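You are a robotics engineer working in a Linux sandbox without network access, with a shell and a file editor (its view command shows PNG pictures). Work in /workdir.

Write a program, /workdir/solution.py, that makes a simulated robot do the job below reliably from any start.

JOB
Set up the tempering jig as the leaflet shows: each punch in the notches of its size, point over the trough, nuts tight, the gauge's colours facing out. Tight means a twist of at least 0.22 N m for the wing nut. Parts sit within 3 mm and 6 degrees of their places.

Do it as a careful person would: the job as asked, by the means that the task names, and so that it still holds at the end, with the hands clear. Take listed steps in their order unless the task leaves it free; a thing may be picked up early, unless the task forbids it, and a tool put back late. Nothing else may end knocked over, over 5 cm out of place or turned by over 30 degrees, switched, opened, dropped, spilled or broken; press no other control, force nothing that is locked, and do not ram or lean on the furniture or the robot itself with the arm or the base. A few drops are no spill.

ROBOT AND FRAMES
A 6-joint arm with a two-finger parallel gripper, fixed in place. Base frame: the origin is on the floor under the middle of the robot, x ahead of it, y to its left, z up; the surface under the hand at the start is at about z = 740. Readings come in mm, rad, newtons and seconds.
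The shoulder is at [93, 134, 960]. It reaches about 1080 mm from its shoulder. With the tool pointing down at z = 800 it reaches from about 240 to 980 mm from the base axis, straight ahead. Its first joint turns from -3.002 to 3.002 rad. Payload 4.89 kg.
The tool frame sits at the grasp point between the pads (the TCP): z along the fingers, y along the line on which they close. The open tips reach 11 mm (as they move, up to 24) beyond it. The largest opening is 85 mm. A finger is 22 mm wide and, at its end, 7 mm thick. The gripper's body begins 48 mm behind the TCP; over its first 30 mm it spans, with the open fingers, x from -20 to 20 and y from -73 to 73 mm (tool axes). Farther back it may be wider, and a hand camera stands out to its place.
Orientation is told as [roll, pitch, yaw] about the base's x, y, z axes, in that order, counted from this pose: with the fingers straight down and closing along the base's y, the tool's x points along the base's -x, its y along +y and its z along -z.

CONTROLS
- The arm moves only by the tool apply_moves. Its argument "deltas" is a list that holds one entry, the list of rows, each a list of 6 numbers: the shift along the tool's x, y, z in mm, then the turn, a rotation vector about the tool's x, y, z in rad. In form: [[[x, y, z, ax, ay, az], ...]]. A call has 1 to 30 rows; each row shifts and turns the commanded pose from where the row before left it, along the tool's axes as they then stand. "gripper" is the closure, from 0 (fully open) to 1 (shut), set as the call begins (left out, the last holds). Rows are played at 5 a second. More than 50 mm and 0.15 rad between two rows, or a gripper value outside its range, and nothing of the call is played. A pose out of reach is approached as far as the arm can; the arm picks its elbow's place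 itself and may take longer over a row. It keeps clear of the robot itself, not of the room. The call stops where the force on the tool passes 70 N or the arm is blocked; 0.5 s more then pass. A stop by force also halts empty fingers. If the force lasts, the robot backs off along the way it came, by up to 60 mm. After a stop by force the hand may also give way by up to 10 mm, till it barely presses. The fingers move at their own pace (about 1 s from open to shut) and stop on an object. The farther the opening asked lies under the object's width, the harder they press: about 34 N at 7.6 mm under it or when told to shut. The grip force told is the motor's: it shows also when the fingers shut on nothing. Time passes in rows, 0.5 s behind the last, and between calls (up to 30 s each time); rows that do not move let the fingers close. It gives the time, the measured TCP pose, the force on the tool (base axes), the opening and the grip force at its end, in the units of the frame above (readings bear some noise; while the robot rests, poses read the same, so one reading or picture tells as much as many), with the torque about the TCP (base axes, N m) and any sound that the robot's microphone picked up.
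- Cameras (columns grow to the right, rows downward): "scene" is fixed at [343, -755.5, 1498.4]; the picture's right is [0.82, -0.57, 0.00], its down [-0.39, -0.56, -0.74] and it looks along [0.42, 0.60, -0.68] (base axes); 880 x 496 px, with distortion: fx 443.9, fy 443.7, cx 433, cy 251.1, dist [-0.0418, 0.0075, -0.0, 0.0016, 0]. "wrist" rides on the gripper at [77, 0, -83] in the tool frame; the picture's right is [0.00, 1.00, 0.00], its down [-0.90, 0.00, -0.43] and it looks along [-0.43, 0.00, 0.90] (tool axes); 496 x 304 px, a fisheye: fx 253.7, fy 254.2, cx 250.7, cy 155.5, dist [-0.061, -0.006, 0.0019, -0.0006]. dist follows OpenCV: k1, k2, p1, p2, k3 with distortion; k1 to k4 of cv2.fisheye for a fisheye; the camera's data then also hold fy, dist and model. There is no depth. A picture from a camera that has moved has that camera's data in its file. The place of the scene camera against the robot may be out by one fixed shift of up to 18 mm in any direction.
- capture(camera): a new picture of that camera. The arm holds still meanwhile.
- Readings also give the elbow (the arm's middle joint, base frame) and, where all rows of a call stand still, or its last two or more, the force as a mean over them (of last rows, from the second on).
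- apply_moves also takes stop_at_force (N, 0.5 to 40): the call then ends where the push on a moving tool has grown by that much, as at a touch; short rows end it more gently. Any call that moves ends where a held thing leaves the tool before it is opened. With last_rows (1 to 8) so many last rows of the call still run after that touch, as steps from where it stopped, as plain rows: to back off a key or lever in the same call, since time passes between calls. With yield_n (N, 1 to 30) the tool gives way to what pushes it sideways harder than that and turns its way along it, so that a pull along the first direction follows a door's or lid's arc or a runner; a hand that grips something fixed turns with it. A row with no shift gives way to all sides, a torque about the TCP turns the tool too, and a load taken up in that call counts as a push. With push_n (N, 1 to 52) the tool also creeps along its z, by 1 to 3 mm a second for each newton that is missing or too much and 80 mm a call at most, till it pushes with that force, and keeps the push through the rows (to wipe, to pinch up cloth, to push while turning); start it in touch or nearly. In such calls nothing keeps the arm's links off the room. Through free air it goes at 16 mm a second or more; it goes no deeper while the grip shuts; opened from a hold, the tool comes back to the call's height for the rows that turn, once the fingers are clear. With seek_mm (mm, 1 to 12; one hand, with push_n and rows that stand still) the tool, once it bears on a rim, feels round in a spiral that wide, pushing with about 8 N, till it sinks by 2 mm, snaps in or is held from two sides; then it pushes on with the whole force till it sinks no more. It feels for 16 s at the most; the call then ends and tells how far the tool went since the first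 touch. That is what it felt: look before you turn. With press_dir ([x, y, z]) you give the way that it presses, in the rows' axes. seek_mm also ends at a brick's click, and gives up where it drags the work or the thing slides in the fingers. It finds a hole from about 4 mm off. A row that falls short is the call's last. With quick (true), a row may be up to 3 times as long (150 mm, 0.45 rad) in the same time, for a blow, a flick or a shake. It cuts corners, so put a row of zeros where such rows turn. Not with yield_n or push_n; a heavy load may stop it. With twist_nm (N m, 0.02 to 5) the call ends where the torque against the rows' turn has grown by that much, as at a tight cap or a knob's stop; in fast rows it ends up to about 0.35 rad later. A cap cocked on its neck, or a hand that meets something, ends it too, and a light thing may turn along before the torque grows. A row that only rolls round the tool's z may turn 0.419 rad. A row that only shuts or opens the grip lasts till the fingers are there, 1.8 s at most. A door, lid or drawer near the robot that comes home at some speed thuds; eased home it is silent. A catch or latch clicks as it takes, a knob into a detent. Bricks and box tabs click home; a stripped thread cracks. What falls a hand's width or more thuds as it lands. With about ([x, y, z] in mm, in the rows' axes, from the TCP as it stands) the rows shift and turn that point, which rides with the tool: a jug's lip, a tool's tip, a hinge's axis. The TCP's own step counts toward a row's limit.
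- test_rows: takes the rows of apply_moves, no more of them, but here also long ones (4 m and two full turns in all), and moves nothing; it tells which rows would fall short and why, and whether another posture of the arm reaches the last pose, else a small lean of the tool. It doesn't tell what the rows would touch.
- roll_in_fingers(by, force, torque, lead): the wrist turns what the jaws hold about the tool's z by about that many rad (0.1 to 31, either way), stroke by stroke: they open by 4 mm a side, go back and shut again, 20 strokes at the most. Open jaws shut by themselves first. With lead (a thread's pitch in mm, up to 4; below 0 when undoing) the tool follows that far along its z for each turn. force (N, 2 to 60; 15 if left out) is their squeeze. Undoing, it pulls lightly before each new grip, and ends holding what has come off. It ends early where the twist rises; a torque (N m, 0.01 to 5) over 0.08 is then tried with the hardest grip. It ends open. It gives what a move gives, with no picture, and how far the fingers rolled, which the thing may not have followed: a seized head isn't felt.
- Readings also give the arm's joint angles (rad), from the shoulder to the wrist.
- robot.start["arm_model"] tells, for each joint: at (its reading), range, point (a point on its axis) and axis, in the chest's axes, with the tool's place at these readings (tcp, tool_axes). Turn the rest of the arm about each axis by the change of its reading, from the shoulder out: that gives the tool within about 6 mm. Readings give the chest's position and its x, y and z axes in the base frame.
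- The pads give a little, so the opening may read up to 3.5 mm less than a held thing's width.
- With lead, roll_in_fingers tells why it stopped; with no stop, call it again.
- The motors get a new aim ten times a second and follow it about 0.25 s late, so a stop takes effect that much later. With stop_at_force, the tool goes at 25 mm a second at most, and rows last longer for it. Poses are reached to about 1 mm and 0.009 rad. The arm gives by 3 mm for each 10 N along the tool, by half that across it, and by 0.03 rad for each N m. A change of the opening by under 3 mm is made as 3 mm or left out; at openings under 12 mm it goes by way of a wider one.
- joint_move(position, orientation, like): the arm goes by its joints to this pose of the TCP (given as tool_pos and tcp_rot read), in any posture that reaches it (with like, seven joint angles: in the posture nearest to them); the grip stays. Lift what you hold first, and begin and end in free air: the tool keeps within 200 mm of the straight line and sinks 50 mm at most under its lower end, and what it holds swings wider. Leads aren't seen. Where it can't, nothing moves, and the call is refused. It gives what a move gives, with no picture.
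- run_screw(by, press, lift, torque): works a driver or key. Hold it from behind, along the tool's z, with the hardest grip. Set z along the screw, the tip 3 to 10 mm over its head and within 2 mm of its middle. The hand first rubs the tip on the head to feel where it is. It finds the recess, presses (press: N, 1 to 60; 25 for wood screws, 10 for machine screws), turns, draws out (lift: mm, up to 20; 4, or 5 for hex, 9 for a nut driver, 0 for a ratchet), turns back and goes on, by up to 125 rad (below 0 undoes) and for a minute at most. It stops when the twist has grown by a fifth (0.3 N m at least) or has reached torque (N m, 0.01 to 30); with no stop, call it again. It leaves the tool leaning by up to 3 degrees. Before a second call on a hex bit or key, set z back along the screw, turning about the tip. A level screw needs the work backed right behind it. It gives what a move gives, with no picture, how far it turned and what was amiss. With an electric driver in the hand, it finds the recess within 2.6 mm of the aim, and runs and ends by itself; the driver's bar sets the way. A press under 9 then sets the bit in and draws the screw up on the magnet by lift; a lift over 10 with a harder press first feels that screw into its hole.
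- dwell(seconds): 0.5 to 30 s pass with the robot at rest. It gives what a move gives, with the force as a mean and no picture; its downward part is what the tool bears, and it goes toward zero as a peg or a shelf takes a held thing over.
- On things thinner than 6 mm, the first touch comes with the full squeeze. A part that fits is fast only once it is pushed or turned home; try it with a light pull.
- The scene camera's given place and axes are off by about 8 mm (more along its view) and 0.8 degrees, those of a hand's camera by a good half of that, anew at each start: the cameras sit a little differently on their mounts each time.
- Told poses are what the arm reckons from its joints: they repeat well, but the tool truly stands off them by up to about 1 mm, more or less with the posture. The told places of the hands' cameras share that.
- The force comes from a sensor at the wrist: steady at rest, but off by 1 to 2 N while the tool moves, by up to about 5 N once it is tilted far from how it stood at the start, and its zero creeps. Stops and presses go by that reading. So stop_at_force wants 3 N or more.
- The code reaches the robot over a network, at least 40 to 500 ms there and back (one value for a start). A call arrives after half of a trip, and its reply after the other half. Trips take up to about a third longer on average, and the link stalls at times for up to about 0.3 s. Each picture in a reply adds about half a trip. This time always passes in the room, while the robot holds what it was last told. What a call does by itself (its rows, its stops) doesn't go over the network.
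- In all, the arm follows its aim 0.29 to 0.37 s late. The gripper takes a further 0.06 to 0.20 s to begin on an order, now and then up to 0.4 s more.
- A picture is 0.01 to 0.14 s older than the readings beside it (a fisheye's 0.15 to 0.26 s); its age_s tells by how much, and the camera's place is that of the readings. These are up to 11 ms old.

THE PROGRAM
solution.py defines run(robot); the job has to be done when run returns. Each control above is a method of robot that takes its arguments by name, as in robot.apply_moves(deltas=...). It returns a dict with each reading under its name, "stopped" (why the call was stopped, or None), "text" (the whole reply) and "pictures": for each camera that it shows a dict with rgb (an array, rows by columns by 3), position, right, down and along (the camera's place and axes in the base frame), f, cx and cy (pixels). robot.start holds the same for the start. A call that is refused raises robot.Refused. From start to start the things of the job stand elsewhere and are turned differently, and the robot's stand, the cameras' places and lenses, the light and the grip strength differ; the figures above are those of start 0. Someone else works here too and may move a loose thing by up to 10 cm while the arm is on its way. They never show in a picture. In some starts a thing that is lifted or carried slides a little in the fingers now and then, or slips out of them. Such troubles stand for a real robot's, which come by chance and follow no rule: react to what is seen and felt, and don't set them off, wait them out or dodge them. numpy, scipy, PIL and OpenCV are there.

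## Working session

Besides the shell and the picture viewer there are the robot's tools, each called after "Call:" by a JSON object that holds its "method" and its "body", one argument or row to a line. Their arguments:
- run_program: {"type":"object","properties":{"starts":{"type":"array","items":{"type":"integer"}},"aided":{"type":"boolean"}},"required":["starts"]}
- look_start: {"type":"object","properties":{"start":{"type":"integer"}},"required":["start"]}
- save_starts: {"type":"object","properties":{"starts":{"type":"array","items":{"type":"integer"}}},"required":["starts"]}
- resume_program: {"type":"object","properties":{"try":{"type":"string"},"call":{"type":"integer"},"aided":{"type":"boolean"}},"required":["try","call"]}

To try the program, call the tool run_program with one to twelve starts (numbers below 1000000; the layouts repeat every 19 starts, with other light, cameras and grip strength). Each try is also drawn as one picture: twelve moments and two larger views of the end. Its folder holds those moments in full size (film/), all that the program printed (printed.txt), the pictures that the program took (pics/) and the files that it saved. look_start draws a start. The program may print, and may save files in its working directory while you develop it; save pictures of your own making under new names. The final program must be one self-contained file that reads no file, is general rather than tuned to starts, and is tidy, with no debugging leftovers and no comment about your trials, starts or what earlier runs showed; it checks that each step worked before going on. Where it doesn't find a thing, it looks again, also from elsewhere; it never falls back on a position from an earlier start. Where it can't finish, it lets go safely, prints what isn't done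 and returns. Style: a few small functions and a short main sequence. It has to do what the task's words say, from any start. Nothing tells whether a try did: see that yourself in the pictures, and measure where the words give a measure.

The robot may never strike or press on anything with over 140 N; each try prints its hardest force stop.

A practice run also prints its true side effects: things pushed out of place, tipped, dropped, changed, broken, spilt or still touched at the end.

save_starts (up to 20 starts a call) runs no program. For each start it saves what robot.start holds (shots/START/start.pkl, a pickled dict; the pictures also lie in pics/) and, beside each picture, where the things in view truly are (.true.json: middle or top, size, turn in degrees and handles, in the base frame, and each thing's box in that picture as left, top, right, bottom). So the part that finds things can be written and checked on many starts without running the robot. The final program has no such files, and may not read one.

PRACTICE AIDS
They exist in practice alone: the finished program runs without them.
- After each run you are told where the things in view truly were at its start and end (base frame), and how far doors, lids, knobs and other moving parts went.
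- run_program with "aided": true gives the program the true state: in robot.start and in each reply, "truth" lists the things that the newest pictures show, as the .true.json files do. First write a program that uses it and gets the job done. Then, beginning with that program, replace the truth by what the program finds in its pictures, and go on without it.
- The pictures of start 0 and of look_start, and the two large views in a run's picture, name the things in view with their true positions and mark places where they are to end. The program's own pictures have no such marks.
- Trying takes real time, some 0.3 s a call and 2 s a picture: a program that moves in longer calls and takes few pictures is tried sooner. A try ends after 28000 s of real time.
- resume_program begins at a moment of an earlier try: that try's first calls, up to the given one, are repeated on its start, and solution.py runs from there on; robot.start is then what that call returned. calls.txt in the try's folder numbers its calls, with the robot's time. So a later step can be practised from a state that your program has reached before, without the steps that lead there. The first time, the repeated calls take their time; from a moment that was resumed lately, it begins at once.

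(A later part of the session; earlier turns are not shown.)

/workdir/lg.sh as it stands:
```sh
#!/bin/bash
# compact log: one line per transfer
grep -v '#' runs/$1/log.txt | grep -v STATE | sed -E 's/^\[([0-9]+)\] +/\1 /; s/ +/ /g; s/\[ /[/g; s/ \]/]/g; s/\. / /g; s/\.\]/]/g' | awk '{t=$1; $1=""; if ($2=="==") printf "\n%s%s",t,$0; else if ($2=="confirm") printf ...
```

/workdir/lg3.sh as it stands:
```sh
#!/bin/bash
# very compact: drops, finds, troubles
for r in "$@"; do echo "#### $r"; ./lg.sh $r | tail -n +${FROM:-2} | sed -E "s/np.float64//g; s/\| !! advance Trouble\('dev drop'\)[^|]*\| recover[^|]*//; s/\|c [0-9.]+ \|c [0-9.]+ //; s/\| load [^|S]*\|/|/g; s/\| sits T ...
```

```bash
cd /workdir; cp -r src tmp/src_027; W=400 ./lg3.sh 027_start69 | grep -n -E 'nut|!!' | head -40; echo; W=400 ./lg3.sh 027_start74 | grep -n -E 'nut|!!' | head -60
```

```text
13:1186 == sleeve [558 -460 762] (True, 18, 32, 0, 0) |w16.8 | !! lower Trouble('a move was cut short') 0.74 | fallen sleeve[573, -413, 762]:0.72 [0 -0 1]| jig 0.4 0.68
16:1350 == collar [551 -208 745] (True, 23, 37, 0, 0) |w21.3 | !! lower Trouble('a move was cut short') 0.82 | fallen collar[616, -236, 745]:0.78 [-0 -0 1]| jig 0.4 0.65
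19:1531 == nut [621 -462 748] (False, (39.5), 53, 0, 0) |w39.9 | fallen nut[569, -437, 748]:0.72/90/18 [0.32 0.95 0.01]
20:1582 == nut [569 -437 748] (False, (39.2), 53, 0, 62) |w39.3 | !! lower Trouble('a move was cut short') 0.75 | fallen nut[554, -439, 748]:0.71/123/-0 [-0 0.84 -0.55]| jig 0.6 0.66
21:1648 == nut [554 -439 748] None | drag | !! advance Lost('the nut could not be got hold of') 0.66 | fallen nut[523, -419, 748]:0.69/123/0 [0.01 0.84 -0.54]| jig 0.3 0.67
22:1714 == nut [523 -419 748] None | drag | !! advance Lost('the nut could not be got hold of') 0.67 | fallen nut[494, -399, 748]:0.71/124/1 [0.02 0.83 -0.56]| jig 0.4 0.67
23:1781 == nut [494 -399 748] None | drag | !! advance Lost('the nut could not be got hold of') 0.67 | fallen nut[465, -379, 748]:0.72/124/1 [0.01 0.83 -0.56]| jig 0.3 0.67
24:1844 == nut [465 -379 748] None | drag | !! advance Lost('the nut could not be got hold of') 0.67 | fallen nut[457, -385, 748]:0.69/90/-17 [-0.29 0.96 0]| jig 0.2 0.66
25:1896 == nut [457 -385 748] (False, (39.2), 53, 0, 62) |w34.8 | load [-5.7 -1.2 -300] 2.3 SLID | load [-5.6 -0.4 -381.3] 2.61 SLID | load [-5.1 -0.8 -393.8] 3.67 SLID | !! lower Trouble('the nut did not go in') 0.74 | !! lower Trouble('there was no free way') 0.74 | fallen nut[477, -357, 751]:0.61/0/0 [0.01 -0 1]| jig 0.4 0.67
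26:2014 == nut [477 -357 751] (True, 16.5, 30, 0, 0) |w16.8 | screwed |OK
27:2232 == nut [870 -271 748] (False, (39.2), 53, 0, 62) |w38.7 | !! lower Trouble('the nut slipped') 0.72 | fallen nut[711, -355, 751]:0.66/1/-1 [-0.01 -0.01 1]| jig 0.4 0.67
28:2317 == nut [711 -355 751] (True, 16.5, 30, 0, 0) |w16.8 | screwed |OK

2:630 == trough [804 -69 750] (True, 54, 62, 0, 0) |w54.0 | !! lower Trouble('a move was cut short') 0.64 | fallen trough[805, -71, 750]:0.59 [0 -0 1]| jig 0.5 0.56
13:1196 == sleeve [514 -352 763] (True, 18, 32, 0, 0) |w18.0 | !! lower Trouble('a move was cut short') 0.65 | fallen sleeve[674, -240, 773]:0.63 [-0.01 -0.01 1]| jig 0.6 0.58 |OK
18:1441 == nut [431 -339 750] (False, (39.5), 53, 29, 31) |w40.0 | fallen nut[457, -360, 752]:0.62/0/-0 [-0 -0 1]
19:1498 == nut [457 -360 752] (True, 16.5, 30, 0, 0) |w16.8 | !! lower Trouble('a move was cut short') 0.65 | fallen nut[534, -345, 750]:0.63/89/16 [0.28 0.96 0.01]| jig 0.5 0.59
20:1560 == nut [534 -345 750] (False, (39.2), 53, 0, 61) |w39.2 | fallen nut[487, -394, 749]:0.69/122/1 [0.02 0.84 -0.54]
21:1611 == nut [487 -394 749] None | drag | !! advance Lost('the nut could not be got hold of') 0.2 | fallen nut[466, -378, 750]:0.63/89/18 [0.3 0.95 0.01]| jig 0.6 0.58
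22:1668 == nut [466 -378 750] (False, (39.2), 53, 0, 62) |w38.8 | !! lower Trouble('a move was cut short') 0.61 | fallen nut[425, -392, 750]:0.67/90/-17 [-0.29 0.96 0]| jig 0.5 0.58
23:1740 == nut [425 -392 750] (False, 20.5, 34, 10, 7) |w18.8 | !! lower Trouble('a move was cut short') 0.69 | fallen nut[428, -432, 749]:0.61/122/1 [0.01 0.85 -0.53]| jig 0.6 0.58
24:1826 == nut [428 -432 749] None | drag | !! advance Lost('the nut could not be got hold of') 0.58 | fallen nut[417, -447, 750]:0.64/122/3 [0.05 0.84 -0.53]| jig 0.6 0.59
25:1897 == nut [417 -447 750] None | drag | !! advance Lost('the nut could not be got hold of') 0.59 | fallen nut[405, -442, 754]:0.56/44/40 [0.64 0.25 0.72]| jig 0.7 0.57
26:1965 == nut [405 -442 754] (False, (39.5), 50, 25, 0) |w39.2 | fallen nut[398, -444, 752]:0.61/0/0 [0 -0 1]
27:2005 == nut [398 -444 752] (True, 16.5, 30, 0, 0) |w16.8 | screwed |OK
28:2216 == nut [634 -476 750] (False, (39.5), 53, 29, 31) |w40.0 | fallen nut[598, -441, 752]:0.60/1/-0 [-0 -0.01 1]
29:2257 == nut [598 -441 752] (True, 16.5, 30, 0, 0) |w16.8 | screwed |OK
32:2611 == thermometer [801 -595 754] (True, 44.2, 58, 30, 37) |c 0.54 | !! confirm Lost('the thermometer could not be got hold of') 0.74 | fallen thermometer[801, -593, 754]:0.40/114/-5 [-0.08 0.91 -0.41]| jig 2.3 0.6
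```

```bash
cd /workdir; awk '/^\[1896\]/,/^\[2014\]/' runs/027_start69/log.txt | cut -c1-330 | grep -v capture | head -60; cat runs/027_start69/printed.txt | tail
```

```text
[1896] == nut [ 457. -385.  748.] (False, np.float64(39.2), 53, 0, 62, [460.0, -380.0, 744.0])
[1899] #662 t1476 apply {'gripper': 0.3739502209743849, 'rows': 30, 'sum': [-206.61, -164.26, 100.79, -0.0, 0.0, -3.24]} -> p[449.1, -385.5, 817.6] r[0.004, 0.003, 0.101] F[-1.7, 1.3, 0.8] M[-0.18, -0.24, 0.02] w53.1 g0.1  {'mean force': [-1.81, 1.07, 0.57]}
[1900]   confirm [  0.3   0.1  -0.1   6.3 -21.1  -0. ] 0.61
[1900] #664 t1477 apply {'rows': 1, 'sum': [-0.34, 0.08, 14.96, 0.0, -0.0, 0.02]} -> p[449.6, -385.0, 802.4] r[-0.002, 0.002, 0.082] F[-0.9, 0.9, 1.0] M[-0.13, -0.14, 0.01] w53.1 g0.1  
[1901] #665 t1480 apply {'stop_at_force': 6, 'rows': 10, 'sum': [-0.09, -0.04, 39.91, -0.0, -0.0, 0.0]} -> p[449.7, -385.2, 762.2] r[-0.003, 0.0, 0.08] F[-1.9, 0.8, 1.2] M[-0.1, -0.28, 0.0] w53.1 g0.0  {'mean force': [-1.76, 1.0, 0.94]}
[1902]   confirm [-0.  -0.  -0.1  1.5 -5.1 -0. ] 0.74
[1903] #667 t1482 apply {'stop_at_force': 3, 'rows': 10, 'sum': [0.19, 0.01, 6.41, 0.0, 0.0, 0.0]} -> p[449.8, -385.5, 759.8] r[-0.002, 0.0, 0.08] F[-1.3, 1.3, 2.2] M[-0.14, -0.22, 0.01] w53.1 g0.2 stopped in row 8: the force on the tool changed by as much as was asked; the commanded pose now lies on the row's line, as far along
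[1904] #668 t1484 apply {'gripper': 1.0, 'rows': 1, 'sum': [0.0, 0.0, 0.0, 0.0, 0.0, 0.0]} -> p[449.6, -385.1, 762.2] r[0.0, -0.002, 0.082] F[-1.3, 4.2, 7.3] M[-0.07, -0.21, 0.0] w39.3 g22.6  {'mean force': [-1.75, 3.36, 6.0]}
[1905] #669 t1484 apply {'rows': 1, 'sum': [0.0, 0.0, 0.0, 0.0, 0.0, 0.0]} -> p[449.5, -385.2, 762.2] r[0.0, -0.002, 0.082] F[-1.3, 3.7, 7.2] M[-0.01, -0.21, 0.0] w39.3 g22.7  {'mean force': [-1.38, 3.89, 7.25]}
[1906] #671 t1486 apply {'rows': 3, 'sum': [0.16, 0.15, -13.35, -0.0, -0.0, -0.0]} -> p[449.7, -385.2, 773.1] r[0.0, 0.0, 0.082] F[-1.4, 1.6, 0.1] M[-0.21, -0.2, 0.0] w34.8 g1.0  
[1906]   picked w 34.8
[1912] #672 t1493 apply {'rows': 30, 'sum': [-13.13, 11.95, -15.28, -0.74, 0.37, 2.53]} -> p[459.2, -385.3, 786.1] r[-0.297, 1.068, -2.623] F[0.9, -0.7, 0.4] M[-0.04, 0.1, 0.13] w9.9 g23.0  
[1913] #673 t1494 apply {'rows': 2, 'sum': [0.0, 0.0, 0.0, 0.0, 0.0, 0.0]} -> p[459.2, -385.2, 786.3] r[-0.295, 1.068, -2.622] F[0.6, -0.3, 0.3] M[-0.05, 0.07, 0.07] w9.9 g23.2  {'mean force': [0.78, -0.6, 0.39]}
[1914]   load [  -5.7   -1.2 -300. ] 2.3 SLID
[1915] #675 t1496 apply {'rows': 4, 'sum': [-4.81, 0.78, 2.61, -0.0, 0.3, -0.0]} -> p[460.0, -385.3, 780.7] r[-0.615, 1.339, -2.967] F[1.7, -0.6, 0.8] M[-0.11, 0.13, 0.22] w9.9 g22.5  
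[1916] #676 t1497 apply {'stop_at_force': 4, 'rows': 10, 'sum': [-16.49, 2.16, 3.19, 0.0, 0.0, 0.0]} -> p[460.0, -384.4, 777.2] r[-0.606, 1.335, -2.957] F[1.9, 0.1, -0.1] M[0.01, 0.03, 0.17] w9.9 g23.0 stopped in row 4: the force on the tool changed by as much as was asked; the commanded pose now lies on the row's line, as far a
[1931] #677 t1516 apply {'push_n': 7, 'seek_mm': 3, 'press_dir': [np.float64(-0.9723286138905345), np.float64(0.13306477380198956), np.float64(0.19201779235981514)], 'rows': 3, 'sum': [0.0, 0.0, 0.0, 0.0, 0.0, 0.0]} -> p[463.1, -381.6, 772.3] r[-0.45, 1.231, -2.867] F[-0.4, -0.4, 8.6] M[0.09, 0.12, 0.13] w9.6 g23.1  {'mean force
[1932] #678 t1518 apply {'rows': 4, 'sum': [0.26, -0.14, -4.72, 0.07, 0.11, -0.03]} -> p[461.9, -383.3, 774.7] r[-0.538, 1.314, -2.906] F[2.5, -0.8, -4.1] M[0.13, -0.06, 0.27] w9.6 g23.2  
[1933] #679 t1519 apply {'stop_at_force': 4, 'rows': 8, 'sum': [-9.9, 1.24, 1.29, 0.01, 0.01, 0.0]} -> p[461.8, -381.6, 776.4] r[-0.562, 1.321, -2.929] F[2.5, 1.8, 2.0] M[-0.24, 0.22, 0.11] w9.6 g22.2 stopped in row 1: the force on the tool changed by as much as was asked; the commanded pose now lies on the row's line, as far al
[1934] #680 t1520 apply {'rows': 4, 'sum': [10.26, -1.39, -2.21, -0.0, -0.0, -0.0]} -> p[460.6, -383.9, 785.6] r[-0.635, 1.344, -2.992] F[1.8, -0.8, -0.6] M[0.05, 0.0, 0.23] w9.6 g22.9  
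[1936] #681 t1523 apply {'rows': 7, 'sum': [-0.2, 0.62, -3.22, 0.02, 0.02, 0.0]} -> p[458.6, -386.0, 785.9] r[-0.682, 1.36, -3.032] F[1.2, -1.0, 0.7] M[-0.09, 0.11, 0.2] w9.6 g22.7  {'mean force': [1.45, -1.0, 0.32]}
[1938]   load [  -5.6   -0.4 -381.3] 2.61 SLID
[1940] #683 t1525 apply {'rows': 3, 'sum': [-7.0, 0.75, 0.2, -0.0, 0.08, 0.0]} -> p[460.1, -384.0, 784.0] r[-0.826, 1.389, 3.101] F[1.4, 1.8, 1.7] M[-0.15, 0.12, -0.02] w9.6 g22.9 stopped in row 3: the force on the tool passed its limit at 80 N (the readings are from after the stop); the commanded pose is now the measured one {'
[1941] #684 t1526 apply {'stop_at_force': 4, 'rows': 12, 'sum': [-21.15, 2.95, 0.39, 0.0, 0.02, 0.0]} -> p[460.3, -385.4, 783.5] r[-0.862, 1.386, 3.063] F[8.5, 8.5, 21.4] M[-1.05, 0.95, 0.12] w9.6 g22.5 stopped in row 1: the force on the tool changed by as much as was asked; the commanded pose now lies on the row's line, as far 
[1948] #685 t1534 apply {'push_n': 7, 'seek_mm': 3, 'press_dir': [np.float64(-0.9829736952225625), np.float64(0.1394902784400065), np.float64(0.11960425043128867)], 'rows': 3, 'sum': [0.0, 0.0, 0.0, 0.0, 0.0, 0.0]} -> p[462.3, -378.0, 772.0] r[-0.511, 1.283, -2.899] F[1.9, 0.7, 2.0] M[0.09, 0.02, 0.17] w9.6 g23.0 stopped in row 
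[1950] #686 t1536 apply {'rows': 6, 'sum': [0.38, 2.76, -7.96, 0.04, 0.14, -0.01]} -> p[461.4, -380.6, 780.6] r[-0.601, 1.337, -2.976] F[1.9, 3.3, 2.5] M[-0.26, 0.2, -0.04] w9.6 g22.6 stopped in row 6: the force on the tool passed its limit at 76 N (the readings are from after the stop); the commanded pose is now the measured on
[1951] #687 t1536 apply {'stop_at_force': 4, 'rows': 14, 'sum': [-18.08, 4.04, -2.61, 0.03, 0.09, 0.0]} -> p[461.7, -382.2, 778.5] r[-0.665, 1.342, -3.042] F[1.8, -0.9, 0.7] M[-0.09, 0.13, 0.25] w9.6 g22.5 stopped in row 1: the force on the tool changed by as much as was asked; the commanded pose now lies on the row's line, as f
[1952] #688 t1538 apply {'rows': 3, 'sum': [7.05, -1.01, -1.29, -0.0, 0.0, -0.0]} -> p[461.7, -382.2, 786.1] r[-0.663, 1.342, -3.04] F[1.8, -0.7, -0.1] M[-0.01, 0.04, 0.21] w9.6 g22.5  {'stops so far': '2, the hardest at 80 N'}
[1955] #689 t1541 apply {'rows': 10, 'sum': [-1.09, 0.25, -6.65, 0.03, 0.07, -0.01]} -> p[458.3, -385.1, 785.9] r[-0.915, 1.405, 3.018] F[1.9, -0.7, 1.6] M[-0.18, 0.19, 0.26] w9.6 g22.8  {'mean force': [1.74, -0.78, 0.83], 'stops so far': '2, the hardest at 80 N'}
[1956]   load [  -5.1   -0.8 -393.8] 3.67 SLID
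[1958] #691 t1543 apply {'rows': 3, 'sum': [-6.64, 0.96, 0.92, -0.0, 0.01, 0.0]} -> p[459.9, -383.0, 784.1] r[-0.838, 1.386, 3.089] F[2.4, 0.0, 2.0] M[-0.2, 0.2, 0.24] w9.6 g22.6 stopped in row 3: the force on the tool passed its limit at 70 N (the readings are from after the stop); the commanded pose is now the measured one {'s
[1958] #692 t1544 apply {'stop_at_force': 4, 'rows': 13, 'sum': [-21.89, 3.85, 0.04, 0.0, 0.03, 0.0]} -> p[459.9, -383.5, 783.9] r[-0.878, 1.387, 3.051] F[5.3, 4.6, 13.3] M[-0.67, 0.64, 0.17] w9.6 g22.8 stopped in row 1: the force on the tool changed by as much as was asked; the commanded pose now lies on the row's line, as far 
[1966] #693 t1552 apply {'push_n': 7, 'seek_mm': 3, 'press_dir': [np.float64(-0.983156950037069), np.float64(0.14062957793261865), np.float64(0.11672931681587877)], 'rows': 3, 'sum': [0.0, 0.0, 0.0, 0.0, 0.0, 0.0]} -> p[463.0, -374.1, 783.3] r[-0.836, 1.386, 3.03] F[3.3, 4.8, 18.1] M[-1.03, 1.0, 0.02] w9.6 g22.7  {'mean force': 
[1967] #694 t1553 apply {'rows': 2, 'sum': [1.68, -0.23, -0.21, 0.0, 0.0, 0.0]} -> p[463.2, -374.7, 784.4] r[-0.869, 1.395, 3.004] F[1.9, -0.1, 3.5] M[-0.26, 0.21, 0.2] w9.6 g22.8  {'stops so far': '3, the hardest at 80 N'}
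[1967] !! lower Trouble('the nut did not go in') 0.74
[1967] recover the nut did not go in [ 463.2 -374.7  784.4] 9.6
[1968] #695 t1554 apply {'rows': 3, 'sum': [0.0, 0.0, 0.0, 0.0, 0.0, 0.0]} -> p[463.3, -374.8, 784.0] r[-0.855, 1.39, 3.016] F[2.2, -1.5, -1.5] M[0.05, 0.0, 0.32] w9.6 g22.7  {'mean force': [2.15, 0.26, 2.56], 'stops so far': '3, the hardest at 80 N'}
[1971] !! lower Trouble('there was no free way') 0.74
[1973] #696 t1557 apply {'stop_at_force': 4, 'rows': 13, 'sum': [-43.78, 6.47, 5.17, 0.0, 0.0, -0.0]} -> p[463.2, -374.7, 784.2] r[-0.871, 1.391, 3.0] F[3.1, 4.2, 8.3] M[-0.34, 0.5, 0.01] w9.6 g22.5 stopped in row 1: the force on the tool changed by as much as was asked; the commanded pose now lies on the row's line, as far alon
[1974] #697 t1558 apply {'gripper': 0.8223529411764706, 'rows': 1, 'sum': [0.0, 0.0, 0.0, 0.0, 0.0, 0.0]} -> p[463.2, -374.8, 784.3] r[-0.867, 1.395, 3.004] F[2.3, 0.0, 1.7] M[-0.09, 0.11, 0.22] w15.6 g0.2  {'mean force': [2.0, 0.15, 2.17], 'stops so far': '3, the hardest at 80 N'}
[1975] #698 t1559 apply {'rows': 1, 'sum': [0.0, 0.0, 0.0, 0.0, 0.0, 0.0]} -> p[463.2, -374.8, 784.3] r[-0.869, 1.395, 3.002] F[1.8, -0.5, 1.5] M[-0.09, 0.12, 0.22] w15.6 g0.0  {'mean force': [1.97, -0.42, 1.45], 'stops so far': '3, the hardest at 80 N'}
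[1976] #699 t1561 apply {'rows': 6, 'sum': [0.01, 0.03, -55.04, -0.0, 0.0, -0.0]} -> p[422.2, -411.1, 790.5] r[-0.885, 1.396, 2.986] F[2.4, -0.5, 0.5] M[-0.04, 0.08, 0.26] w15.6 g0.0  {'mean force': [1.98, -0.84, 0.54], 'stops so far': '3, the hardest at 80 N'}
[1978] #700 t1566 apply {'gripper': 0.0, 'rows': 17, 'sum': [128.02, -16.14, 9.06, -0.25, -1.44, 0.08]} -> p[496.8, -351.6, 886.1] r[0.0, 0.002, -2.62] F[-1.8, 1.2, 0.3] M[-0.17, -0.26, -0.02] w85.2 g0.1  {'mean force': [-2.04, 1.25, 0.37], 'stops so far': '3, the hardest at 80 N'}
[1981] #702 t1570 apply {'gripper': 0.0, 'rows': 18, 'sum': [-2.64, -40.67, -0.11, 0.0, 0.0, -1.57]} -> p[453.2, -340.1, 886.2] r[0.0, 0.002, -1.047] F[-1.6, 0.9, 0.8] M[-0.1, -0.25, -0.01] w85.2 g0.1  {'mean force': [-1.79, 0.88, 0.61], 'stops so far': '3, the hardest at 80 N'}
[1983] #704 t1575 apply {'gripper': 0.0, 'rows': 18, 'sum': [-2.85, -40.58, -0.09, 0.0, 0.0, -1.57]} -> p[441.2, -384.1, 885.7] r[0.003, 0.002, 0.524] F[-1.8, 1.9, 0.5] M[-0.27, -0.28, 0.0] w85.2 g0.0  {'mean force': [-1.62, 1.6, 0.47], 'stops so far': '3, the hardest at 80 N'}
[1986] #706 t1579 apply {'gripper': 0.0, 'rows': 15, 'sum': [42.98, 87.21, 13.1, 0.5, -0.32, 0.52]} -> p[378.2, -314.9, 846.6] r[-0.429, -0.435, 0.099] F[0.7, 1.2, 0.2] M[-0.11, 0.08, -0.09] w85.2 g0.0  {'mean force': [0.96, 1.59, 0.39], 'stops so far': '3, the hardest at 80 N'}
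[1996] fallen nut[477, -357, 751]:0.61/0/0 [ 0.01 -0.    1.  ] [0.66 0.88 0.18 0.41]
[2001] #708 t1591 apply {'gripper': 0.0, 'rows': 15, 'sum': [-305.35, 246.29, -52.3, -0.4, 0.45, 0.0]} -> p[669.0, -55.6, 918.3] r[0.0, -0.004, -0.002] F[-1.8, 1.3, 0.4] M[-0.19, -0.26, 0.0] w85.2 g0.1  {'mean force': [-1.54, 1.87, 0.28], 'stops so far': '3, the hardest at 80 N'}
[2004] #710 t1595 apply {'gripper': 0.0, 'rows': 18, 'sum': [-1.78, 33.03, 0.03, 0.0, -0.0, 1.57]} -> p[695.3, -28.9, 918.0] r[-0.005, -0.003, -1.571] F[-1.4, 2.1, 0.6] M[-0.3, -0.21, 0.0] w85.2 g0.0  {'mean force': [-1.58, 1.76, 0.55], 'stops so far': '3, the hardest at 80 N'}
[2007] #712 t1600 apply {'gripper': 0.0, 'rows': 18, 'sum': [-2.48, 33.24, -0.13, 0.0, 0.0, 1.57]} -> p[720.6, -55.3, 917.4] r[-0.004, -0.003, -3.138] F[-1.8, 1.3, 1.5] M[-0.17, -0.24, 0.01] w85.2 g0.1  {'mean force': [-1.47, 1.16, 1.17], 'stops so far': '3, the hardest at 80 N'}
[2011] #714 t1607 apply {'gripper': 0.0, 'rows': 30, 'sum': [-7.02, -12.55, -0.09, 0.0, -0.0, -3.88]} -> p[699.4, -76.5, 916.7] r[0.002, -0.002, 0.738] F[-1.0, 0.8, 0.4] M[-0.09, -0.14, 0.0] w85.2 g0.0  {'stops so far': '3, the hardest at 80 N'}
[2013] #715 t1610 apply {'gripper': 0.0, 'rows': 10, 'sum': [5.98, 1.85, -0.18, 0.0, 0.0, -0.83]} -> p[694.3, -80.9, 916.4] r[0.0, -0.003, 1.571] F[-0.7, 2.0, 0.6] M[-0.26, -0.1, 0.0] w85.2 g0.0  {'mean force': [-0.92, 1.76, 0.88], 'stops so far': '3, the hardest at 80 N'}
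[2014]   jig 0.4 0.67
The jig is set up.
```

```bash
cd /workdir; for r in $(ls runs | grep -E '^02[0-7]_'); do [ -f runs/$r/log.txt ] && W=300 ./lg3.sh $r | grep -E '== nut' | grep -v 'True' | sed -E "s/^[0-9]+ == nut \[[^]]*\]/$r/; s/nut\[[^]]*\]//g; s/\| jig.*//" | cut -c1-220; done
```

```text
020_start19 (False, (39.5), 54, 30, 40) |w40.0 | find ['nut'] -> :0.67/1/-0 1
020_start19 (False, (39.5), 54, 20, 19) |w40.0 | find ['nut'] -> :0.70/90/17 1
020_start19 (False, (38.8), 53, 30, 40) |w0.0 | !! lower Trouble('the nut slipped') 0.72 | find ['nut'] -> :0.67/89/17 1 | find ['nut'] -> :0.64/90/18 1
020_start19 (False, (38.8), 53, 11, 60) | !! pick Lost('the nut was lost') 0.63 | find ['nut'] -> :0.68/90/18 1 | find ['nut'] -> :0.65/90/18 1
020_start19 (False, (38.8), 53, 10, 60) | !! pick Lost('the nut was lost') 0.62 | find ['nut'] -> :0.64/89/18 1 | find ['nut'] -> :0.65/90/17 1
020_start19 (False, (38.8), 53, 10, 60) | !! pick Lost('the nut was lost') 0.65 | find ['nut'] -> :0.67/90/18 1 | find ['nut'] -> :0.64/90/20 1
020_start19 (False, (38.4), 52, 10, 61) | !! pick Lost('the nut was lost') 0.61 | find ['nut'] -> :0.68/1/-0 1 | find ['nut'] -> :0.64/0/-0 1
020_start20 (False, (39.5), 54, 30, 39) |w40.0 | find ['nut'] -> :0.61/1/0 1
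020_start20 None | !! advance Trouble('the nut could not be reached') 0.3 | !! advance Trouble('dev: too many surveys') 0.3 | !! advance Trouble('dev: too many surveys') 0.3 | !! advance Trouble('dev: too many surveys') 
020_start31 (False, (39.5), 54, 0, 0) |w40.1 | find ['nut'] -> :0.60/90/-17 1
020_start31 (False, (38.8), 53, 10, 60) | !! pick Lost('the nut was lost') 0.68 | find ['nut'] -> :0.60/1/-0 1 | find ['nut'] -> :0.62/1/-1 1
020_start31 (False, (39.5), 54, 30, 39) |w40.1 | find ['nut'] -> :0.63/1/-1 1
020_start35 (False, (39.5), 48, 30, 40) |w40.0 | find ['nut'] -> :0.58/1/1 1
020_start35 (False, (39.5), 54, 20, 19) |w40.0 | find ['nut'] -> :0.65/90/-17 1
020_start35 (False, (38.8), 53, 10, 60) | !! pick Lost('the nut was lost') 0.71 | find ['nut'] -> :0.58/0/-0 1 | find ['nut'] -> :0.58/1/1 1
023_start21 (False, (39.5), 53, 19, 41) |w40.0 | fallen :0.56/0/0 [0 -0 1]
023_start21 (False, (39.5), 53, 29, 31) |w40.0 | fallen :0.60/0/0 [0.01 0 1]
023_start21 (False, (39.2), 53, 0, 61) |w39.2 | fallen :0.61/0/-0 [-0 -0 1]
023_start21 (False, (39.2), 53, 0, 62) |w39.2 | fallen :0.62/0/-0 [-0 -0 1]
024_start46 (False, (39.5), 53, 29, 31) |w40.2 | fallen :0.67/1/0 [0.01 -0.01 1]
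024_start46 (False, (39.5), 53, 10, 51) |w40.2 | fallen :0.68/1/1 [0.01 -0 1]
024_start47 (False, (39.5), 53, 29, 31) |w40.0 | fallen :0.72/0/-0 [-0 -0 1]
024_start47 (False, (39.5), 53, 29, 31) |w40.0 | fallen :0.76/0/0 [0 -0 1]
024_start49 (False, (39.5), 53, 30, 30) |w40.0 | fallen :0.60/0/0 [0 -0.01 1]
024_start49 (False, (39.5), 53, 29, 31) |w40.0 | fallen :0.67/0/0 [0 -0 1]
024_start51 (False, (39.5), 53, 30, 30) |w39.9 | fallen :0.71/1/0 [0 -0.02 1]
024_start51 (False, 20.5, 34, 20, 20) | !! pick Lost('the nut could not be got hold of') 0.73 | fallen :0.64/90/17 [0.29 0.96 0]
024_start51 (False, 20.5, 34, 20, 36) | !! pick Lost('the nut could not be got hold of') 0.67 | fallen :0.63/90/17 [0.29 0.96 0]
024_start51 (False, 20.5, 34, 20, 36) | !! pick Lost('the nut could not be got hold of') 0.72 | fallen :0.61/90/17 [0.3 0.96 0]
024_start51 (False, 20.5, 34, 20, 37) | !! pick Lost('the nut could not be got hold of') 0.7 | fallen :0.61/90/17 [0.3 0.96 0.01]
024_start51 (False, 20.5, 34, 20, 37) | !! pick Lost('the nut could not be got hold of') 0.71 | fallen :0.57/90/17 [0.3 0.95 -0]
024_start51 (False, 20.5, 34, 20, 37) | !! pick Lost('the nut could not be got hold of') 0.73 | fallen :0.59/90/17 [0.29 0.96 -0]
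024_start51 (False, 20.5, 34, 20, 37) | !! pick Lost('the nut could not be got hold of') 0.74 | fallen :0.60/90/17 [0.29 0.96 0.01]
024_start51 (False, 20.5, 34, 20, 36) | !! pick Lost('the nut could not be got hold of') 0.73 | fallen :0.60/90/17 [0.3 0.96 0.01]
024_start51 (False, 20.5, 34, 20, 37) | !! pick Lost('the nut could not be got hold of') 0.74 | fallen :0.60/90/17 [0.29 0.96 0.01]
024_start51 (False, 20.5, 34, 10, 26) |w21.7 | fallen :0.71/89/-17 [-0.29 0.96 0.01]
024_start51 (False, 20.5, 34, 10, 6) |w18.5 | fallen :0.69/90/17 [0.29 0.96 -0.01]
024_start51 (False, 20.5, 34, 10, 7) |w18.9 | fallen :0.73/90/-18 [-0.32 0.95 -0]| !! fill Trouble('the nut did not reach its place') 0.74
024_start52 (False, (39.5), 53, 29, 30) |w39.9 | fallen :0.64/1/0 [0.01 -0.01 1]
024_start52 (False, (39.5), 53, 29, 31) |w39.9 | fallen :0.63/0/0 [0 -0 1]
024_start58 (False, (39.5), 53, 29, 30) |w40.0 | fallen :0.64/1/1 [0.02 -0.01 1]
027_start57 (False, (39.5), 53, 29, 31) |w40.0 | fallen :0.67/0/-0 [-0 0 1]
027_start57 (False, (39.5), 53, 20, 19) |w40.0 | fallen :0.68/90/-18 [-0.3 0.95 0]
027_start57 (False, (39.2), 53, 0, 62) |w39.2 | fallen :0.62/89/-18 [-0.31 0.95 0.01]
027_start57 (False, (39.2), 53, 0, 62) |w39.2 | fallen :0.65/0/0 [0 -0 1]
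027_start60 (False, (39.5), 53, 29, 31) |w40.0 | fallen :0.71/0/0 [0.01 0 1]
027_start60 (False, (39.5), 53, 19, 40) |w40.0 | fallen :0.74/0/0 [0 0 1]
027_start61 (False, (39.5), 53, 30, 31) |w40.0 | fallen :0.61/1/-0 [-0 0.01 1]
027_start61 (False, (39.5), 53, 29, 31) |w40.0 | fallen :0.64/1/1 [0.01 0 1]
027_start64 (False, (39.5), 53, 29, 31) |w39.9 | fallen :0.67/0/0 [0 -0 1]
027_start64 (False, (39.5), 53, 30, 32) |w39.9 | fallen :0.63/1/-0 [-0 0.01 1]
027_start67 (False, (39.5), 53, 20, 41) |w40.0 | fallen :0.69/0/-0 [-0 -0 1]
027_start67 (False, 20.5, 34, 0, 0) |w18.0 | fallen :0.76/90/-18 [-0.3 0.95 -0.01]
027_start67 (False, (39.2), 53, 0, 63) |w39.3 | fallen :0.72/0/-0 [-0.01 0 1]
027_start69 (False, (39.5), 53, 0, 0) |w39.9 | fallen :0.72/90/18 [0.32 0.95 0.01]
027_start69 (False, (39.2), 53, 0, 62) |w39.3 | !! lower Trouble('a move was cut short') 0.75 | fallen :0.71/123/-0 [-0 0.84 -0.55]
027_start69 None | drag | !! advance Lost('the nut could not be got hold of') 0.66 | fallen :0.69/123/0 [0.01 0.84 -0.54]
027_start69 None | drag | !! advance Lost('the nut could not be got hold of') 0.67 | fallen :0.71/124/1 [0.02 0.83 -0.56]
027_start69 None | drag | !! advance Lost('the nut could not be got hold of') 0.67 | fallen :0.72/124/1 [0.01 0.83 -0.56]
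027_start69 None | drag | !! advance Lost('the nut could not be got hold of') 0.67 | fallen :0.69/90/-17 [-0.29 0.96 0]
027_start69 (False, (39.2), 53, 0, 62) |w34.8 | load [-5.7 -1.2 -300] 2.3 SLID | load [-5.6 -0.4 -381.3] 2.61 SLID | load [-5.1 -0.8 -393.8] 3.67 SLID | !! lower Trouble('the nut did not go in') 0.74 | !! lower Trouble('
027_start69 (False, (39.2), 53, 0, 62) |w38.7 | !! lower Trouble('the nut slipped') 0.72 | fallen :0.66/1/-1 [-0.01 -0.01 1]
027_start70 (False, (39.5), 53, 29, 31) |w40.0 | fallen :0.69/0/0 [0 -0.01 1]
027_start70 (False, 20.5, 34, 20, 19) |w11.8 | fallen :0.71/90/18 [0.3 0.95 -0]
027_start70 (False, (39.2), 53, 0, 62) |w39.2 | fallen :0.58/0/-0 [-0 -0 1]
027_start72 (False, (39.5), 53, 30, 31) |w40.0 | fallen :0.73/0/0 [0 0 1]
027_start72 (False, (39.5), 53, 29, 31) |w40.0 | fallen :0.67/0/-0 [-0 0 1]
027_start73 (False, (39.5), 47, 30, 31) |w39.9 | fallen :0.70/0/-0 [-0 -0 1]
027_start73 (False, (39.5), 53, 20, 18) |w39.9 | fallen :0.67/90/19 [0.32 0.95 0]
027_start73 (False, (39.2), 53, 0, 62) |w39.3 | fallen :0.70/0/-0 [-0 -0 1]
027_start74 (False, (39.5), 53, 29, 31) |w40.0 | fallen :0.62/0/-0 [-0 -0 1]
027_start74 (False, (39.2), 53, 0, 61) |w39.2 | fallen :0.69/122/1 [0.02 0.84 -0.54]
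027_start74 None | drag | !! advance Lost('the nut could not be got hold of') 0.2 | fallen :0.63/89/18 [0.3 0.95 0.01]
027_start74 (False, (39.2), 53, 0, 62) |w38.8 | !! lower Trouble('a move was cut short') 0.61 | fallen :0.67/90/-17 [-0.29 0.96 0]
027_start74 (False, 20.5, 34, 10, 7) |w18.8 | !! lower Trouble('a move was cut short') 0.69 | fallen :0.61/122/1 [0.01 0.85 -0.53]
027_start74 None | drag | !! advance Lost('the nut could not be got hold of') 0.58 | fallen :0.64/122/3 [0.05 0.84 -0.53]
027_start74 None | drag | !! advance Lost('the nut could not be got hold of') 0.59 | fallen :0.56/44/40 [0.64 0.25 0.72]
027_start74 (False, (39.5), 50, 25, 0) |w39.2 | fallen :0.61/0/0 [0 -0 1]
027_start74 (False, (39.5), 53, 29, 31) |w40.0 | fallen :0.60/1/-0 [-0 -0.01 1]
027_start75 (False, (39.5), 53, 30, 31) |w40.1 | fallen :0.72/0/-0 [-0 -0 1]
027_start75 (False, (39.5), 53, 0, 61) |w40.1 | fallen :0.75/0/0 [0 0 1]
027_start77 (False, (39.5), 53, 30, 30) |w40.0 | fallen :0.66/1/1 [0.02 -0.01 1]
027_start77 (False, 20.5, 34, 20, 18) |w17.5 | fallen :0.66/90/-17 [-0.3 0.95 0.01]
027_start77 (False, 20.5, 34, 10, 7) |w18.8 | fallen :0.68/90/-19 [-0.33 0.94 -0]
027_start77 (False, (39.2), 53, 0, 63) |w39.2 | fallen :0.68/1/-0 [-0.01 0 1]
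```

```bash
cd /workdir; grep -n -i -E 'thermometer' runs/027_start64/log.txt | cut -c1-260 | head -40; cat t9.py; cat devlib.py | head -60
```

```text
49:[461] find 14 -> small punch[653, -415, 750]:0.42 thermometer[830, -520, 753]:0.46/112/-3 small punch[966, -424, 750]:0.50 20
63:[519] find ['thermometer'] ->  0
70:[544] find ['small punch', 'medium punch', 'large punch', 'thermometer'] -> small punch[967, -424, 750]:0.54 1
77:[568] find ['small punch', 'medium punch', 'large punch', 'thermometer'] -> medium punch[396, -561, 751]:0.55 1
84:[590] find ['small punch', 'medium punch', 'large punch', 'thermometer'] -> large punch[538, -397, 753]:0.58 1
91:[606] find ['small punch', 'medium punch', 'large punch', 'thermometer'] -> large punch[584, -424, 753]:0.58 1
98:[621] find ['small punch', 'medium punch', 'large punch', 'thermometer'] -> medium punch[802, -386, 751]:0.55 1
105:[640] find ['thermometer', 'nut'] -> nut[844, -640, 750]:0.56/91/0 1
112:[654] find ['thermometer', 'nut'] -> nut[753, -352, 750]:0.62/90/-0 1
121:[684] fallen thermometer[1019, -453, 759]:0.13/98/18 [ 0.31  0.94 -0.13] [0.19 0.74 1.51 0.17]
130:[711] fallen thermometer[1048, -268, 768]:0.33/80/12 [0.21 0.96 0.17] [0.73 0.9  0.02 0.06]
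1035:[2371] == thermometer [1048. -268.  768.] None
1037:[2371] !! advance Lost('the thermometer could not be got hold of') 0.52
1038:[2371] recover the thermometer could not be got hold of [ 584.  -155.5  849.8] 85.3
1048:[2426] fallen thermometer[956, -363, 755]:0.14/111/10 [ 0.18  0.92 -0.35] [0.24 0.85 0.18 0.1 ]
1091:[2509] find ['thermometer'] -> thermometer[829, -522, 755]:0.50/110/3 1
1098:[2530] find ['thermometer'] -> thermometer[828, -520, 754]:0.45/113/-3 1
1101:[2532] == thermometer [ 828. -520.  754.] (True, 44.2, 58, 34, 35, [716.0, -155.0, 846.0])
from dv import *
import sys
def desc(T):
    l,y=lean_and_yaw(T);return f'{np.degrees(np.linalg.norm(l)):.0f}'
K={k.name:k for k in [JIG,PICKETS,*FIXTURES,*KINDS.values()]}
def work(s):
    cv2.setNumThreads(1);rng=np.random.default_rng(s)
    d=pickle.load(open(f'tmp/old/found{s%19}.pkl','rb'))
    F=[Thing(K[n],p,m) for n,p,m in d['things']];T=d['outline'];out=[];t0=time.time();here=tool_pose((600,0,1000),0)
    for seat in seats(F[0].pose):
        c=[f for f in F if f.kind is seat.kind and not f.placed]
        if not c: out.append(seat.kind.name+':MISSING');continue
        th=min(c,key=lambda f:np.linalg.norm(f.middle-SHOULDER));O=Obstacles([f for f in F if f is not th],T);txt=seat.kind.name[:4]+':'
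        if s>=19:
            for _ in range(50):
                p=shift(*rng.uniform(-70,70,2))@th.pose;q=apply(p,th.kind.shape.cloud)
                if O.tree.query(q)[0].min()>15 and T.bears(q,10).all(): th.pose=p;break
        for k in range(4):
            t=time.process_time();p=plan_transfer(th,seat,O,T)
            if p is None: txt+=f'NOPLAN{th.middle[:2].round()}';break
            g,goal,fin=p;a=g.on(th.pose);b=goal@g.tool
            r1=route(here,a@shift(z=-STANDOFF),g.opening,Obstacles(F,T));r2=route(raised(a,12),raised(b,seat.entry+12 if fin else 20),g.width,O,(th.kind.shape,inverse(g.tool)))
            here=b@shift(z=-STANDOFF);t=time.process_time()-t
            txt+=f"{desc(a)}/{desc(b)}"+('' if r1 else '!R1')+('' if r2 else '!R2')+(f'w{g.width:.0f}' if th.kind.name in('trough','thermometer','nut') else '')+('s' if not np.allclose(g.squaring,np.eye(4)) else '')+(f'({t:.0f}s)' if t>8 else '')+('' if fin else '>')
            if fin:break
            th.pose=outcomes(th.kind,goal,T)[rng.integers(2)].pose
        th.pose=goal if p and fin else seat.poses[0];th.placed=True
        if '>' in txt or 'NO' in txt or '!' in txt or '(' in txt: out.append(txt)
    print(s,round(time.time()-t0),' '.join(out),flush=True)
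if __name__=='__main__':
    from multiprocessing import Pool
    Pool(2).map(work,list(eval(sys.argv[1])),1)
import numpy as np, time, pickle
from scipy.spatial.transform import Rotation as Rot
np.set_printoptions(suppress=True,linewidth=160)
R0=np.diag([-1.,1,-1])
def rot(rpy): return Rot.from_euler('xyz',rpy).as_matrix()@R0
def rpy(R): return Rot.from_matrix(R@R0).as_euler('xyz')
LOG=[]
class A:
    def __init__(s,robot):
        s.r=robot; s.take(robot.start); s.cp,s.ca=s.p.copy(),np.array(robot.start['tcp_rot'],float)
    def take(s,o):
        s.o=o; s.p=np.array(o['tool_pos'],float); s.R=rot(o['tcp_rot']); return o
    def go(s,p=None,ang=None,still=2,step=45,quiet=False,strict=True,**k):
        p=s.cp if p is None else np.array(p,float); ang=s.ca if ang is None else np.array(ang,float)
        n=int(max(1,np.ceil(np.linalg.norm(p-s.cp)/step),np.ceil(np.linalg.norm(ang-s.ca)/0.14)))
        rows=[];Rc=rot(s.ca)
        for i in range(n):
            Rn=rot(s.ca+(ang-s.ca)*(i+1)/n)
            rows.append([*(Rc.T@(p-s.cp)/n),*Rot.from_matrix(Rc.T@Rn).as_rotvec()]); Rc=Rn
        rows=[[float(x) for x in r] for r in rows]+[[0.]*6]*still
        while rows:
            o=s.take(s.r.apply_moves(deltas=[rows[:30]],**k)); rows=rows[30:]
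            if o['stopped']: break
        s.cp,s.ca=p,ang
        e=Rot.from_matrix(s.R@Rc.T).as_rotvec()
        if not quiet: print('go',p.round(1),ang.round(2),'err',(s.p-p).round(1),(e*1000).round(0),o['stopped'],o['time_s'])
        if o['stopped'] or np.linalg.norm(s.p-p)>5 or np.linalg.norm(e)>0.05:
            print(o['text'])
            if strict: save(); raise RuntimeError('off')
            s.cp=s.p.copy()
        return o
    def snap(s,tag='',cam='wrist'):
        o=s.r.capture(camera=cam)
        LOG.append(dict(tag=tag,pic=o['pictures'][cam],truth=o.get('truth'),read={k:v for k,v in s.o.items() if k not in('pictures','truth')},cp=s.cp,ca=s.ca))
        return o
    def view(s,target,yaw,dist=180,pitch=0,tag=''):
        R=rot([0,pitch,yaw])
        c=np.array(target,float)-R@np.array([-0.43,0,0.903])*dist
        s.go(c-R@np.array([77,0,-83]),[0,pitch,yaw])
        return s.snap(tag)
def save(): pickle.dump(LOG,open('log.pkl','wb'))
```

```bash
cd /workdir; cat sk.py st.py dv.py t30.py t32.py t34.py t28.py | head -150; ls runs/027_start64; ls tmp | head -100
```

```text
from st import *
K={k.name:k for k in [JIG,PICKETS,*FIXTURES,*KINDS.values()]}
_R={}
def case(path):
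    d=pickle.load(open(path,'rb'));run=path.split('/')[1]
    if run not in _R: _R.clear();_R[run]=raws(run)
    cam=Camera(d['mount'],d['wood']);P=[mk(_R[run][i],cam) for i in d['caps']]
    T=Table.__new__(Table);T.height=d['height'];c=np.r_[np.mean(d['area'],1),T.height]
    return d,P,Ground(c,P,[Thing(K[n],p) for n,p in d['known']],T)
def show(P,t,k=1.5): return [overlay(p,[t.model],k,(t.middle,420,330)) for p in P]
if __name__=='__main__':
    import sys;ims=[]
    for path in sys.argv[1:]:
        d,P,g=case(path);ims+=show(P,Thing(K[d['best'][0]],d['best'][1]))
    montage(ims,'tmp/a.png',4,1)
from dv import *
def state(path):
    d=pickle.load(open(path,'rb'));K={k.name:k for k in [JIG,PICKETS,*FIXTURES,*KINDS.values()]}
    F=[Thing(K[n],p,m,pl) for n,p,m,pl in d['things']]
    T=Table.__new__(Table);T.height=d['height'];T.outline=d['outline']
    return F,T,Camera(d['mount'],d['wood'])
def pics(run,cam):
    out=[]
    for p in pickle.load(open(f'runs/{run}/pics.pkl','rb')):
        out.append(Picture(p['pic'],frame(Rotation.from_euler('xyz',p['rot']).as_matrix(),p['pos'])@DOWN,p['width'],cam))
    return out
def first_stock(run): return sorted(glob.glob(f'runs/{run}/stock*.pkl'),key=lambda s:int(s.split('stock')[1][:-4]))[0]
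def raws(run): return pickle.load(open(f'runs/{run}/pics.pkl','rb'))
def mk(p,cam): return Picture(p['pic'],frame(Rotation.from_euler('xyz',p['rot']).as_matrix(),p['pos'])@DOWN,p['width'],cam)
import pickle,time,glob
from lib import *
from montage import montage
np.set_printoptions(suppress=True,linewidth=170,precision=2)
def load(run):
    L=pickle.load(open(f'runs/{run}/log.pkl','rb'));mount=Camera()
    for l in L: l['P']=Picture(l['pic'],l['pose'],l['width'],mount)
    mount.wood=commonest_wood([l['P'] for l in L[:16]])
    return L
def overlay(P,O,k=3,crop=None,g=1.4,mask=False,others=()):
    im=cv2.resize(cv2.cvtColor(P.rgb,cv2.COLOR_RGB2BGR),None,fx=k,fy=k,interpolation=cv2.INTER_CUBIC)
    im=np.clip(255*(im/255.)**(1/g),0,255).astype(np.uint8)
    if mask:
        m=cv2.resize(P.usable,None,fx=k,fy=k,interpolation=cv2.INTER_NEAREST);im[m==0,2]=np.minimum(255,im[m==0,2].astype(int)+60)
    for S,T in O:
        i,_=visible_edges(P,S,T,[o for o in list(O)+list(others) if o[1] is not T]);uv=P.project(apply(T,S.points[i]))
        for p in uv: cv2.circle(im,tuple(int(v) for v in np.round(((p+.5)*k-.5)*16)),11,(0,255,0),-1,cv2.LINE_AA,4)
    if crop is not None:
        ctr=P.project(np.array(crop[0],float));M=np.float32([[1,0,crop[1]/2-ctr[0]*k],[0,1,crop[2]/2-ctr[1]*k]])
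        im=cv2.warpAffine(im,M,(crop[1],crop[2]))
    return im
def runname(s): return f'008_start{s}' if s<10 else f'009_start{s}'
def loadfound(s):
    L=load(runname(s));d=pickle.load(open(f'tmp/found{s}.pkl','rb'));L[0]['P'].camera.mount[:]=d['mount']
    for l in L:l['P'].usable=l['P'].clear_of_hand()
    K={k.name:k for k in [JIG,PICKETS,*FIXTURES,*KINDS.values()]}
    return [l['P'] for l in L if l['tag']=='survey'],[Thing(K[n],p,m) for n,p,m in d['things']],d['outline']
import json
NAMES={'firebrick strip':'brick','quench trough':'trough','clamp bar':'bar','spacer sleeve':'sleeve','brass collar':'collar','heat cover':'cover','tempering jig base':'jig'}
def truths(s):
    out={}
    for f in glob.glob(f'shots/{s}/pics/*.true.json'):
        t=json.load(open(f))
        for x in (t if isinstance(t,list) else t['things']): out[(NAMES.get(x['name'],x['name'].replace('hardened ','')),*x['centre'][:2])]=x
    return out
def check(s,F):
    bad=[]
    for (n,x,y),t in truths(s).items():
        d=min([np.hypot(*(f.middle[:2]-(x,y))) for f in F if f.kind.name==n] or [999])
        if d>3.5: bad.append((n,x,y,round(d)))
    return bad
def seats(p): return [s.on(Thing(JIG,p)) for s in SEATS]
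from sk import *
import sys
run,seek,st=sys.argv[1:4]
F,T,cam=state(f'runs/{run}/{st}.pkl')
d=pickle.load(open(f'runs/{run}/{seek}.pkl','rb'))
n,p,m=d['best'];b=Thing(K[n],p)
seat=seats(F[0].pose)[sum(t.placed for t in F)]
l=[t for t in F if t.kind is b.kind and not t.placed]
l=min(l,key=lambda t:np.linalg.norm(t.middle-SHOULDER))
O=Obstacles([t for t in F if t is not l],T)
print(b.middle,b.pose,[(t.kind.name,t.middle.round()) for t in F if not t.placed])
for g in grasps(b,O.floor,SQUARE):
    r=picking(b,g,O)
    if g.width>30: print(g.width,np.degrees(lean_and_yaw(g.on(b.pose))[0]).round(),g.cost,r and r.cost)
for tips in b.kind.ways_to_lie:
    for goals in free_places(b,tips,O,T):
        print(tips,len(goals),goals[0][:3,3],len(list(transfers(b,goals,20,O))))
gs=[picking(b,g,O) for g in grasps(b,O.floor,SQUARE) if g.width>30];gs=[g for g in gs if g]
goals=next(free_places(b,b.kind.ways_to_lie[0],O,T))
for g in gs[:1]:
  for goal in goals:
    p=goal@g.tool;l=np.degrees(np.arccos(-p[2,2]))
    if l<70: print(round(l),p[:3,3].round(),p[:3,0].round(2),round(O.arm_room(p)),round(O.hand_room(p,g.width+RELEASE,STANDOFF),1),posture(p) and round(posture(p)['roll'],2))
from sk import *
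import sys
F,T,cam=state(f'runs/024_start48/s14.pkl')
R=raws('024_start48')
d=pickle.load(open(sorted(glob.glob('runs/024_start48/seek*.pkl'))[1],'rb'));b=Thing(K[d['best'][0]],d['best'][1])
ims=[]
for i in map(int,sys.argv[1:]):
    P=mk(R[i],cam);ims.append(overlay(P,[b.model]+[t.model for t in F if t.kind.name in('block','thermometer')],2,mask=True))
    print(len(visible_edges(P,*b.model,[])[0]))
montage(ims,'tmp/a.png',2,1)
from sk import *
import sys,re
# jig refit on pictures taken during sits checks
for run in sys.argv[1:]:
    R=raws(run);L=open(f'runs/{run}/log.txt').read().split('\n');out=[]
    caps=[]
    for l in L:
        m=re.search(r'capture (\d+)',l)
        if m: caps.append(int(m[1]))
        m=re.search(r'STATE (s\d+)',l)
        if m:
            F,T,cam=state(f'runs/{run}/{m[1]}.pkl');P=[mk(R[i],cam) for i in caps[-3:]]
            p,s=fit(*F[0].model,P,ON_TABLE,COARSE,[t.model for t in F if t.placed])
            out.append(f'{displacement(JIG,p,F[0].pose):.1f}/{s:.2f}')
    print(run,*out)
from sk import *
import sys
def work(path):
    cv2.setNumThreads(1)
    d,P,g=case(path);t0=time.time();G=[Thing(K[n],p) for n,p in d['guesses']];l=G[-1];G+=[Thing(l.kind,raised(l.pose,-f)) for f in np.arange(12,l.middle[2]-740,12)]
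    b=find_fallen([K[n] for n in d['kinds']],G,d['area'],g)
    F,T,cam=state(sorted(glob.glob(path.rsplit('/',1)[0]+'/s[0-9]*.pkl'),key=lambda s:int(s.split('/s')[-1][:-4]))[-1])
    seat=seats(F[0].pose)[sum(t.placed for t in F)];l=min([t for t in F if t.kind is b.kind and not t.placed],key=lambda t:np.linalg.norm(t.middle-SHOULDER));O=Obstacles([t for t in F if t is not l],T);t1=time.time()
    p=plan_transfer(b,seat,O,T)
    print(path[5:],b.kind.name,round(b.merit,2),b.middle.round(),b.pose[2,:3].round(2),p and (p[2],p[0].width,np.degrees(lean_and_yaw(p[0].on(b.pose))[0]).round(),p[1][2,:3]),f'{time.time()-t1:.0f}s',flush=True)
if __name__=='__main__':
    from multiprocessing import Pool
    Pool(2).map(work,sys.argv[1:],1)
calls.txt
film
film.png
log.txt
pics
pics.pkl
printed.txt
s1.pkl
s10.pkl
s11.pkl
s12.pkl
s13.pkl
s14.pkl
s15.pkl
s16.pkl
s17.pkl
s18.pkl
s19.pkl
s2.pkl
s20.pkl
s3.pkl
s4.pkl
s5.pkl
s6.pkl
s7.pkl
s8.pkl
s9.pkl
seek109.pkl
seek117.pkl
seek262.pkl
seek525.pkl
seek667.pkl
seek841.pkl
solution.py
stock117.pkl
stock888.pkl
a.png
b.png
c.png
e1.py
e10.py
e2.py
e3.py
e4.py
e5.py
e6.py
e7.py
e8.py
e9.py
f0.png
f1.png
f2.png
f2.py
f3.png
f3.py
f4.png
f4.py
f5.png
found0.pkl
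found1.pkl
found10.pkl
found11.pkl
found12.pkl
found13.pkl
found14.pkl
found15.pkl
found16.pkl
found17.pkl
found18.pkl
found2.pkl
found3.pkl
found4.pkl
found5.pkl
found6.pkl
found7.pkl
found8.pkl
found9.pkl
jigx.npy
jigx2.npy
lib_a.py
m1.png
m2.png
m3.png
old
px.npy
res.pkl
res2.pkl
src_021
src_024
src_027
t4.log
t4.txt
t9.out
t9.txt
top0.png
top1.png
top10.png
top11.png
top12.png
top13.png
top14.png
top15.png
top16.png
top17.png
top18.png
top2.png
top3.png
top4.png
top5.png
top6.png
top7.png
top8.png
top9.png
```

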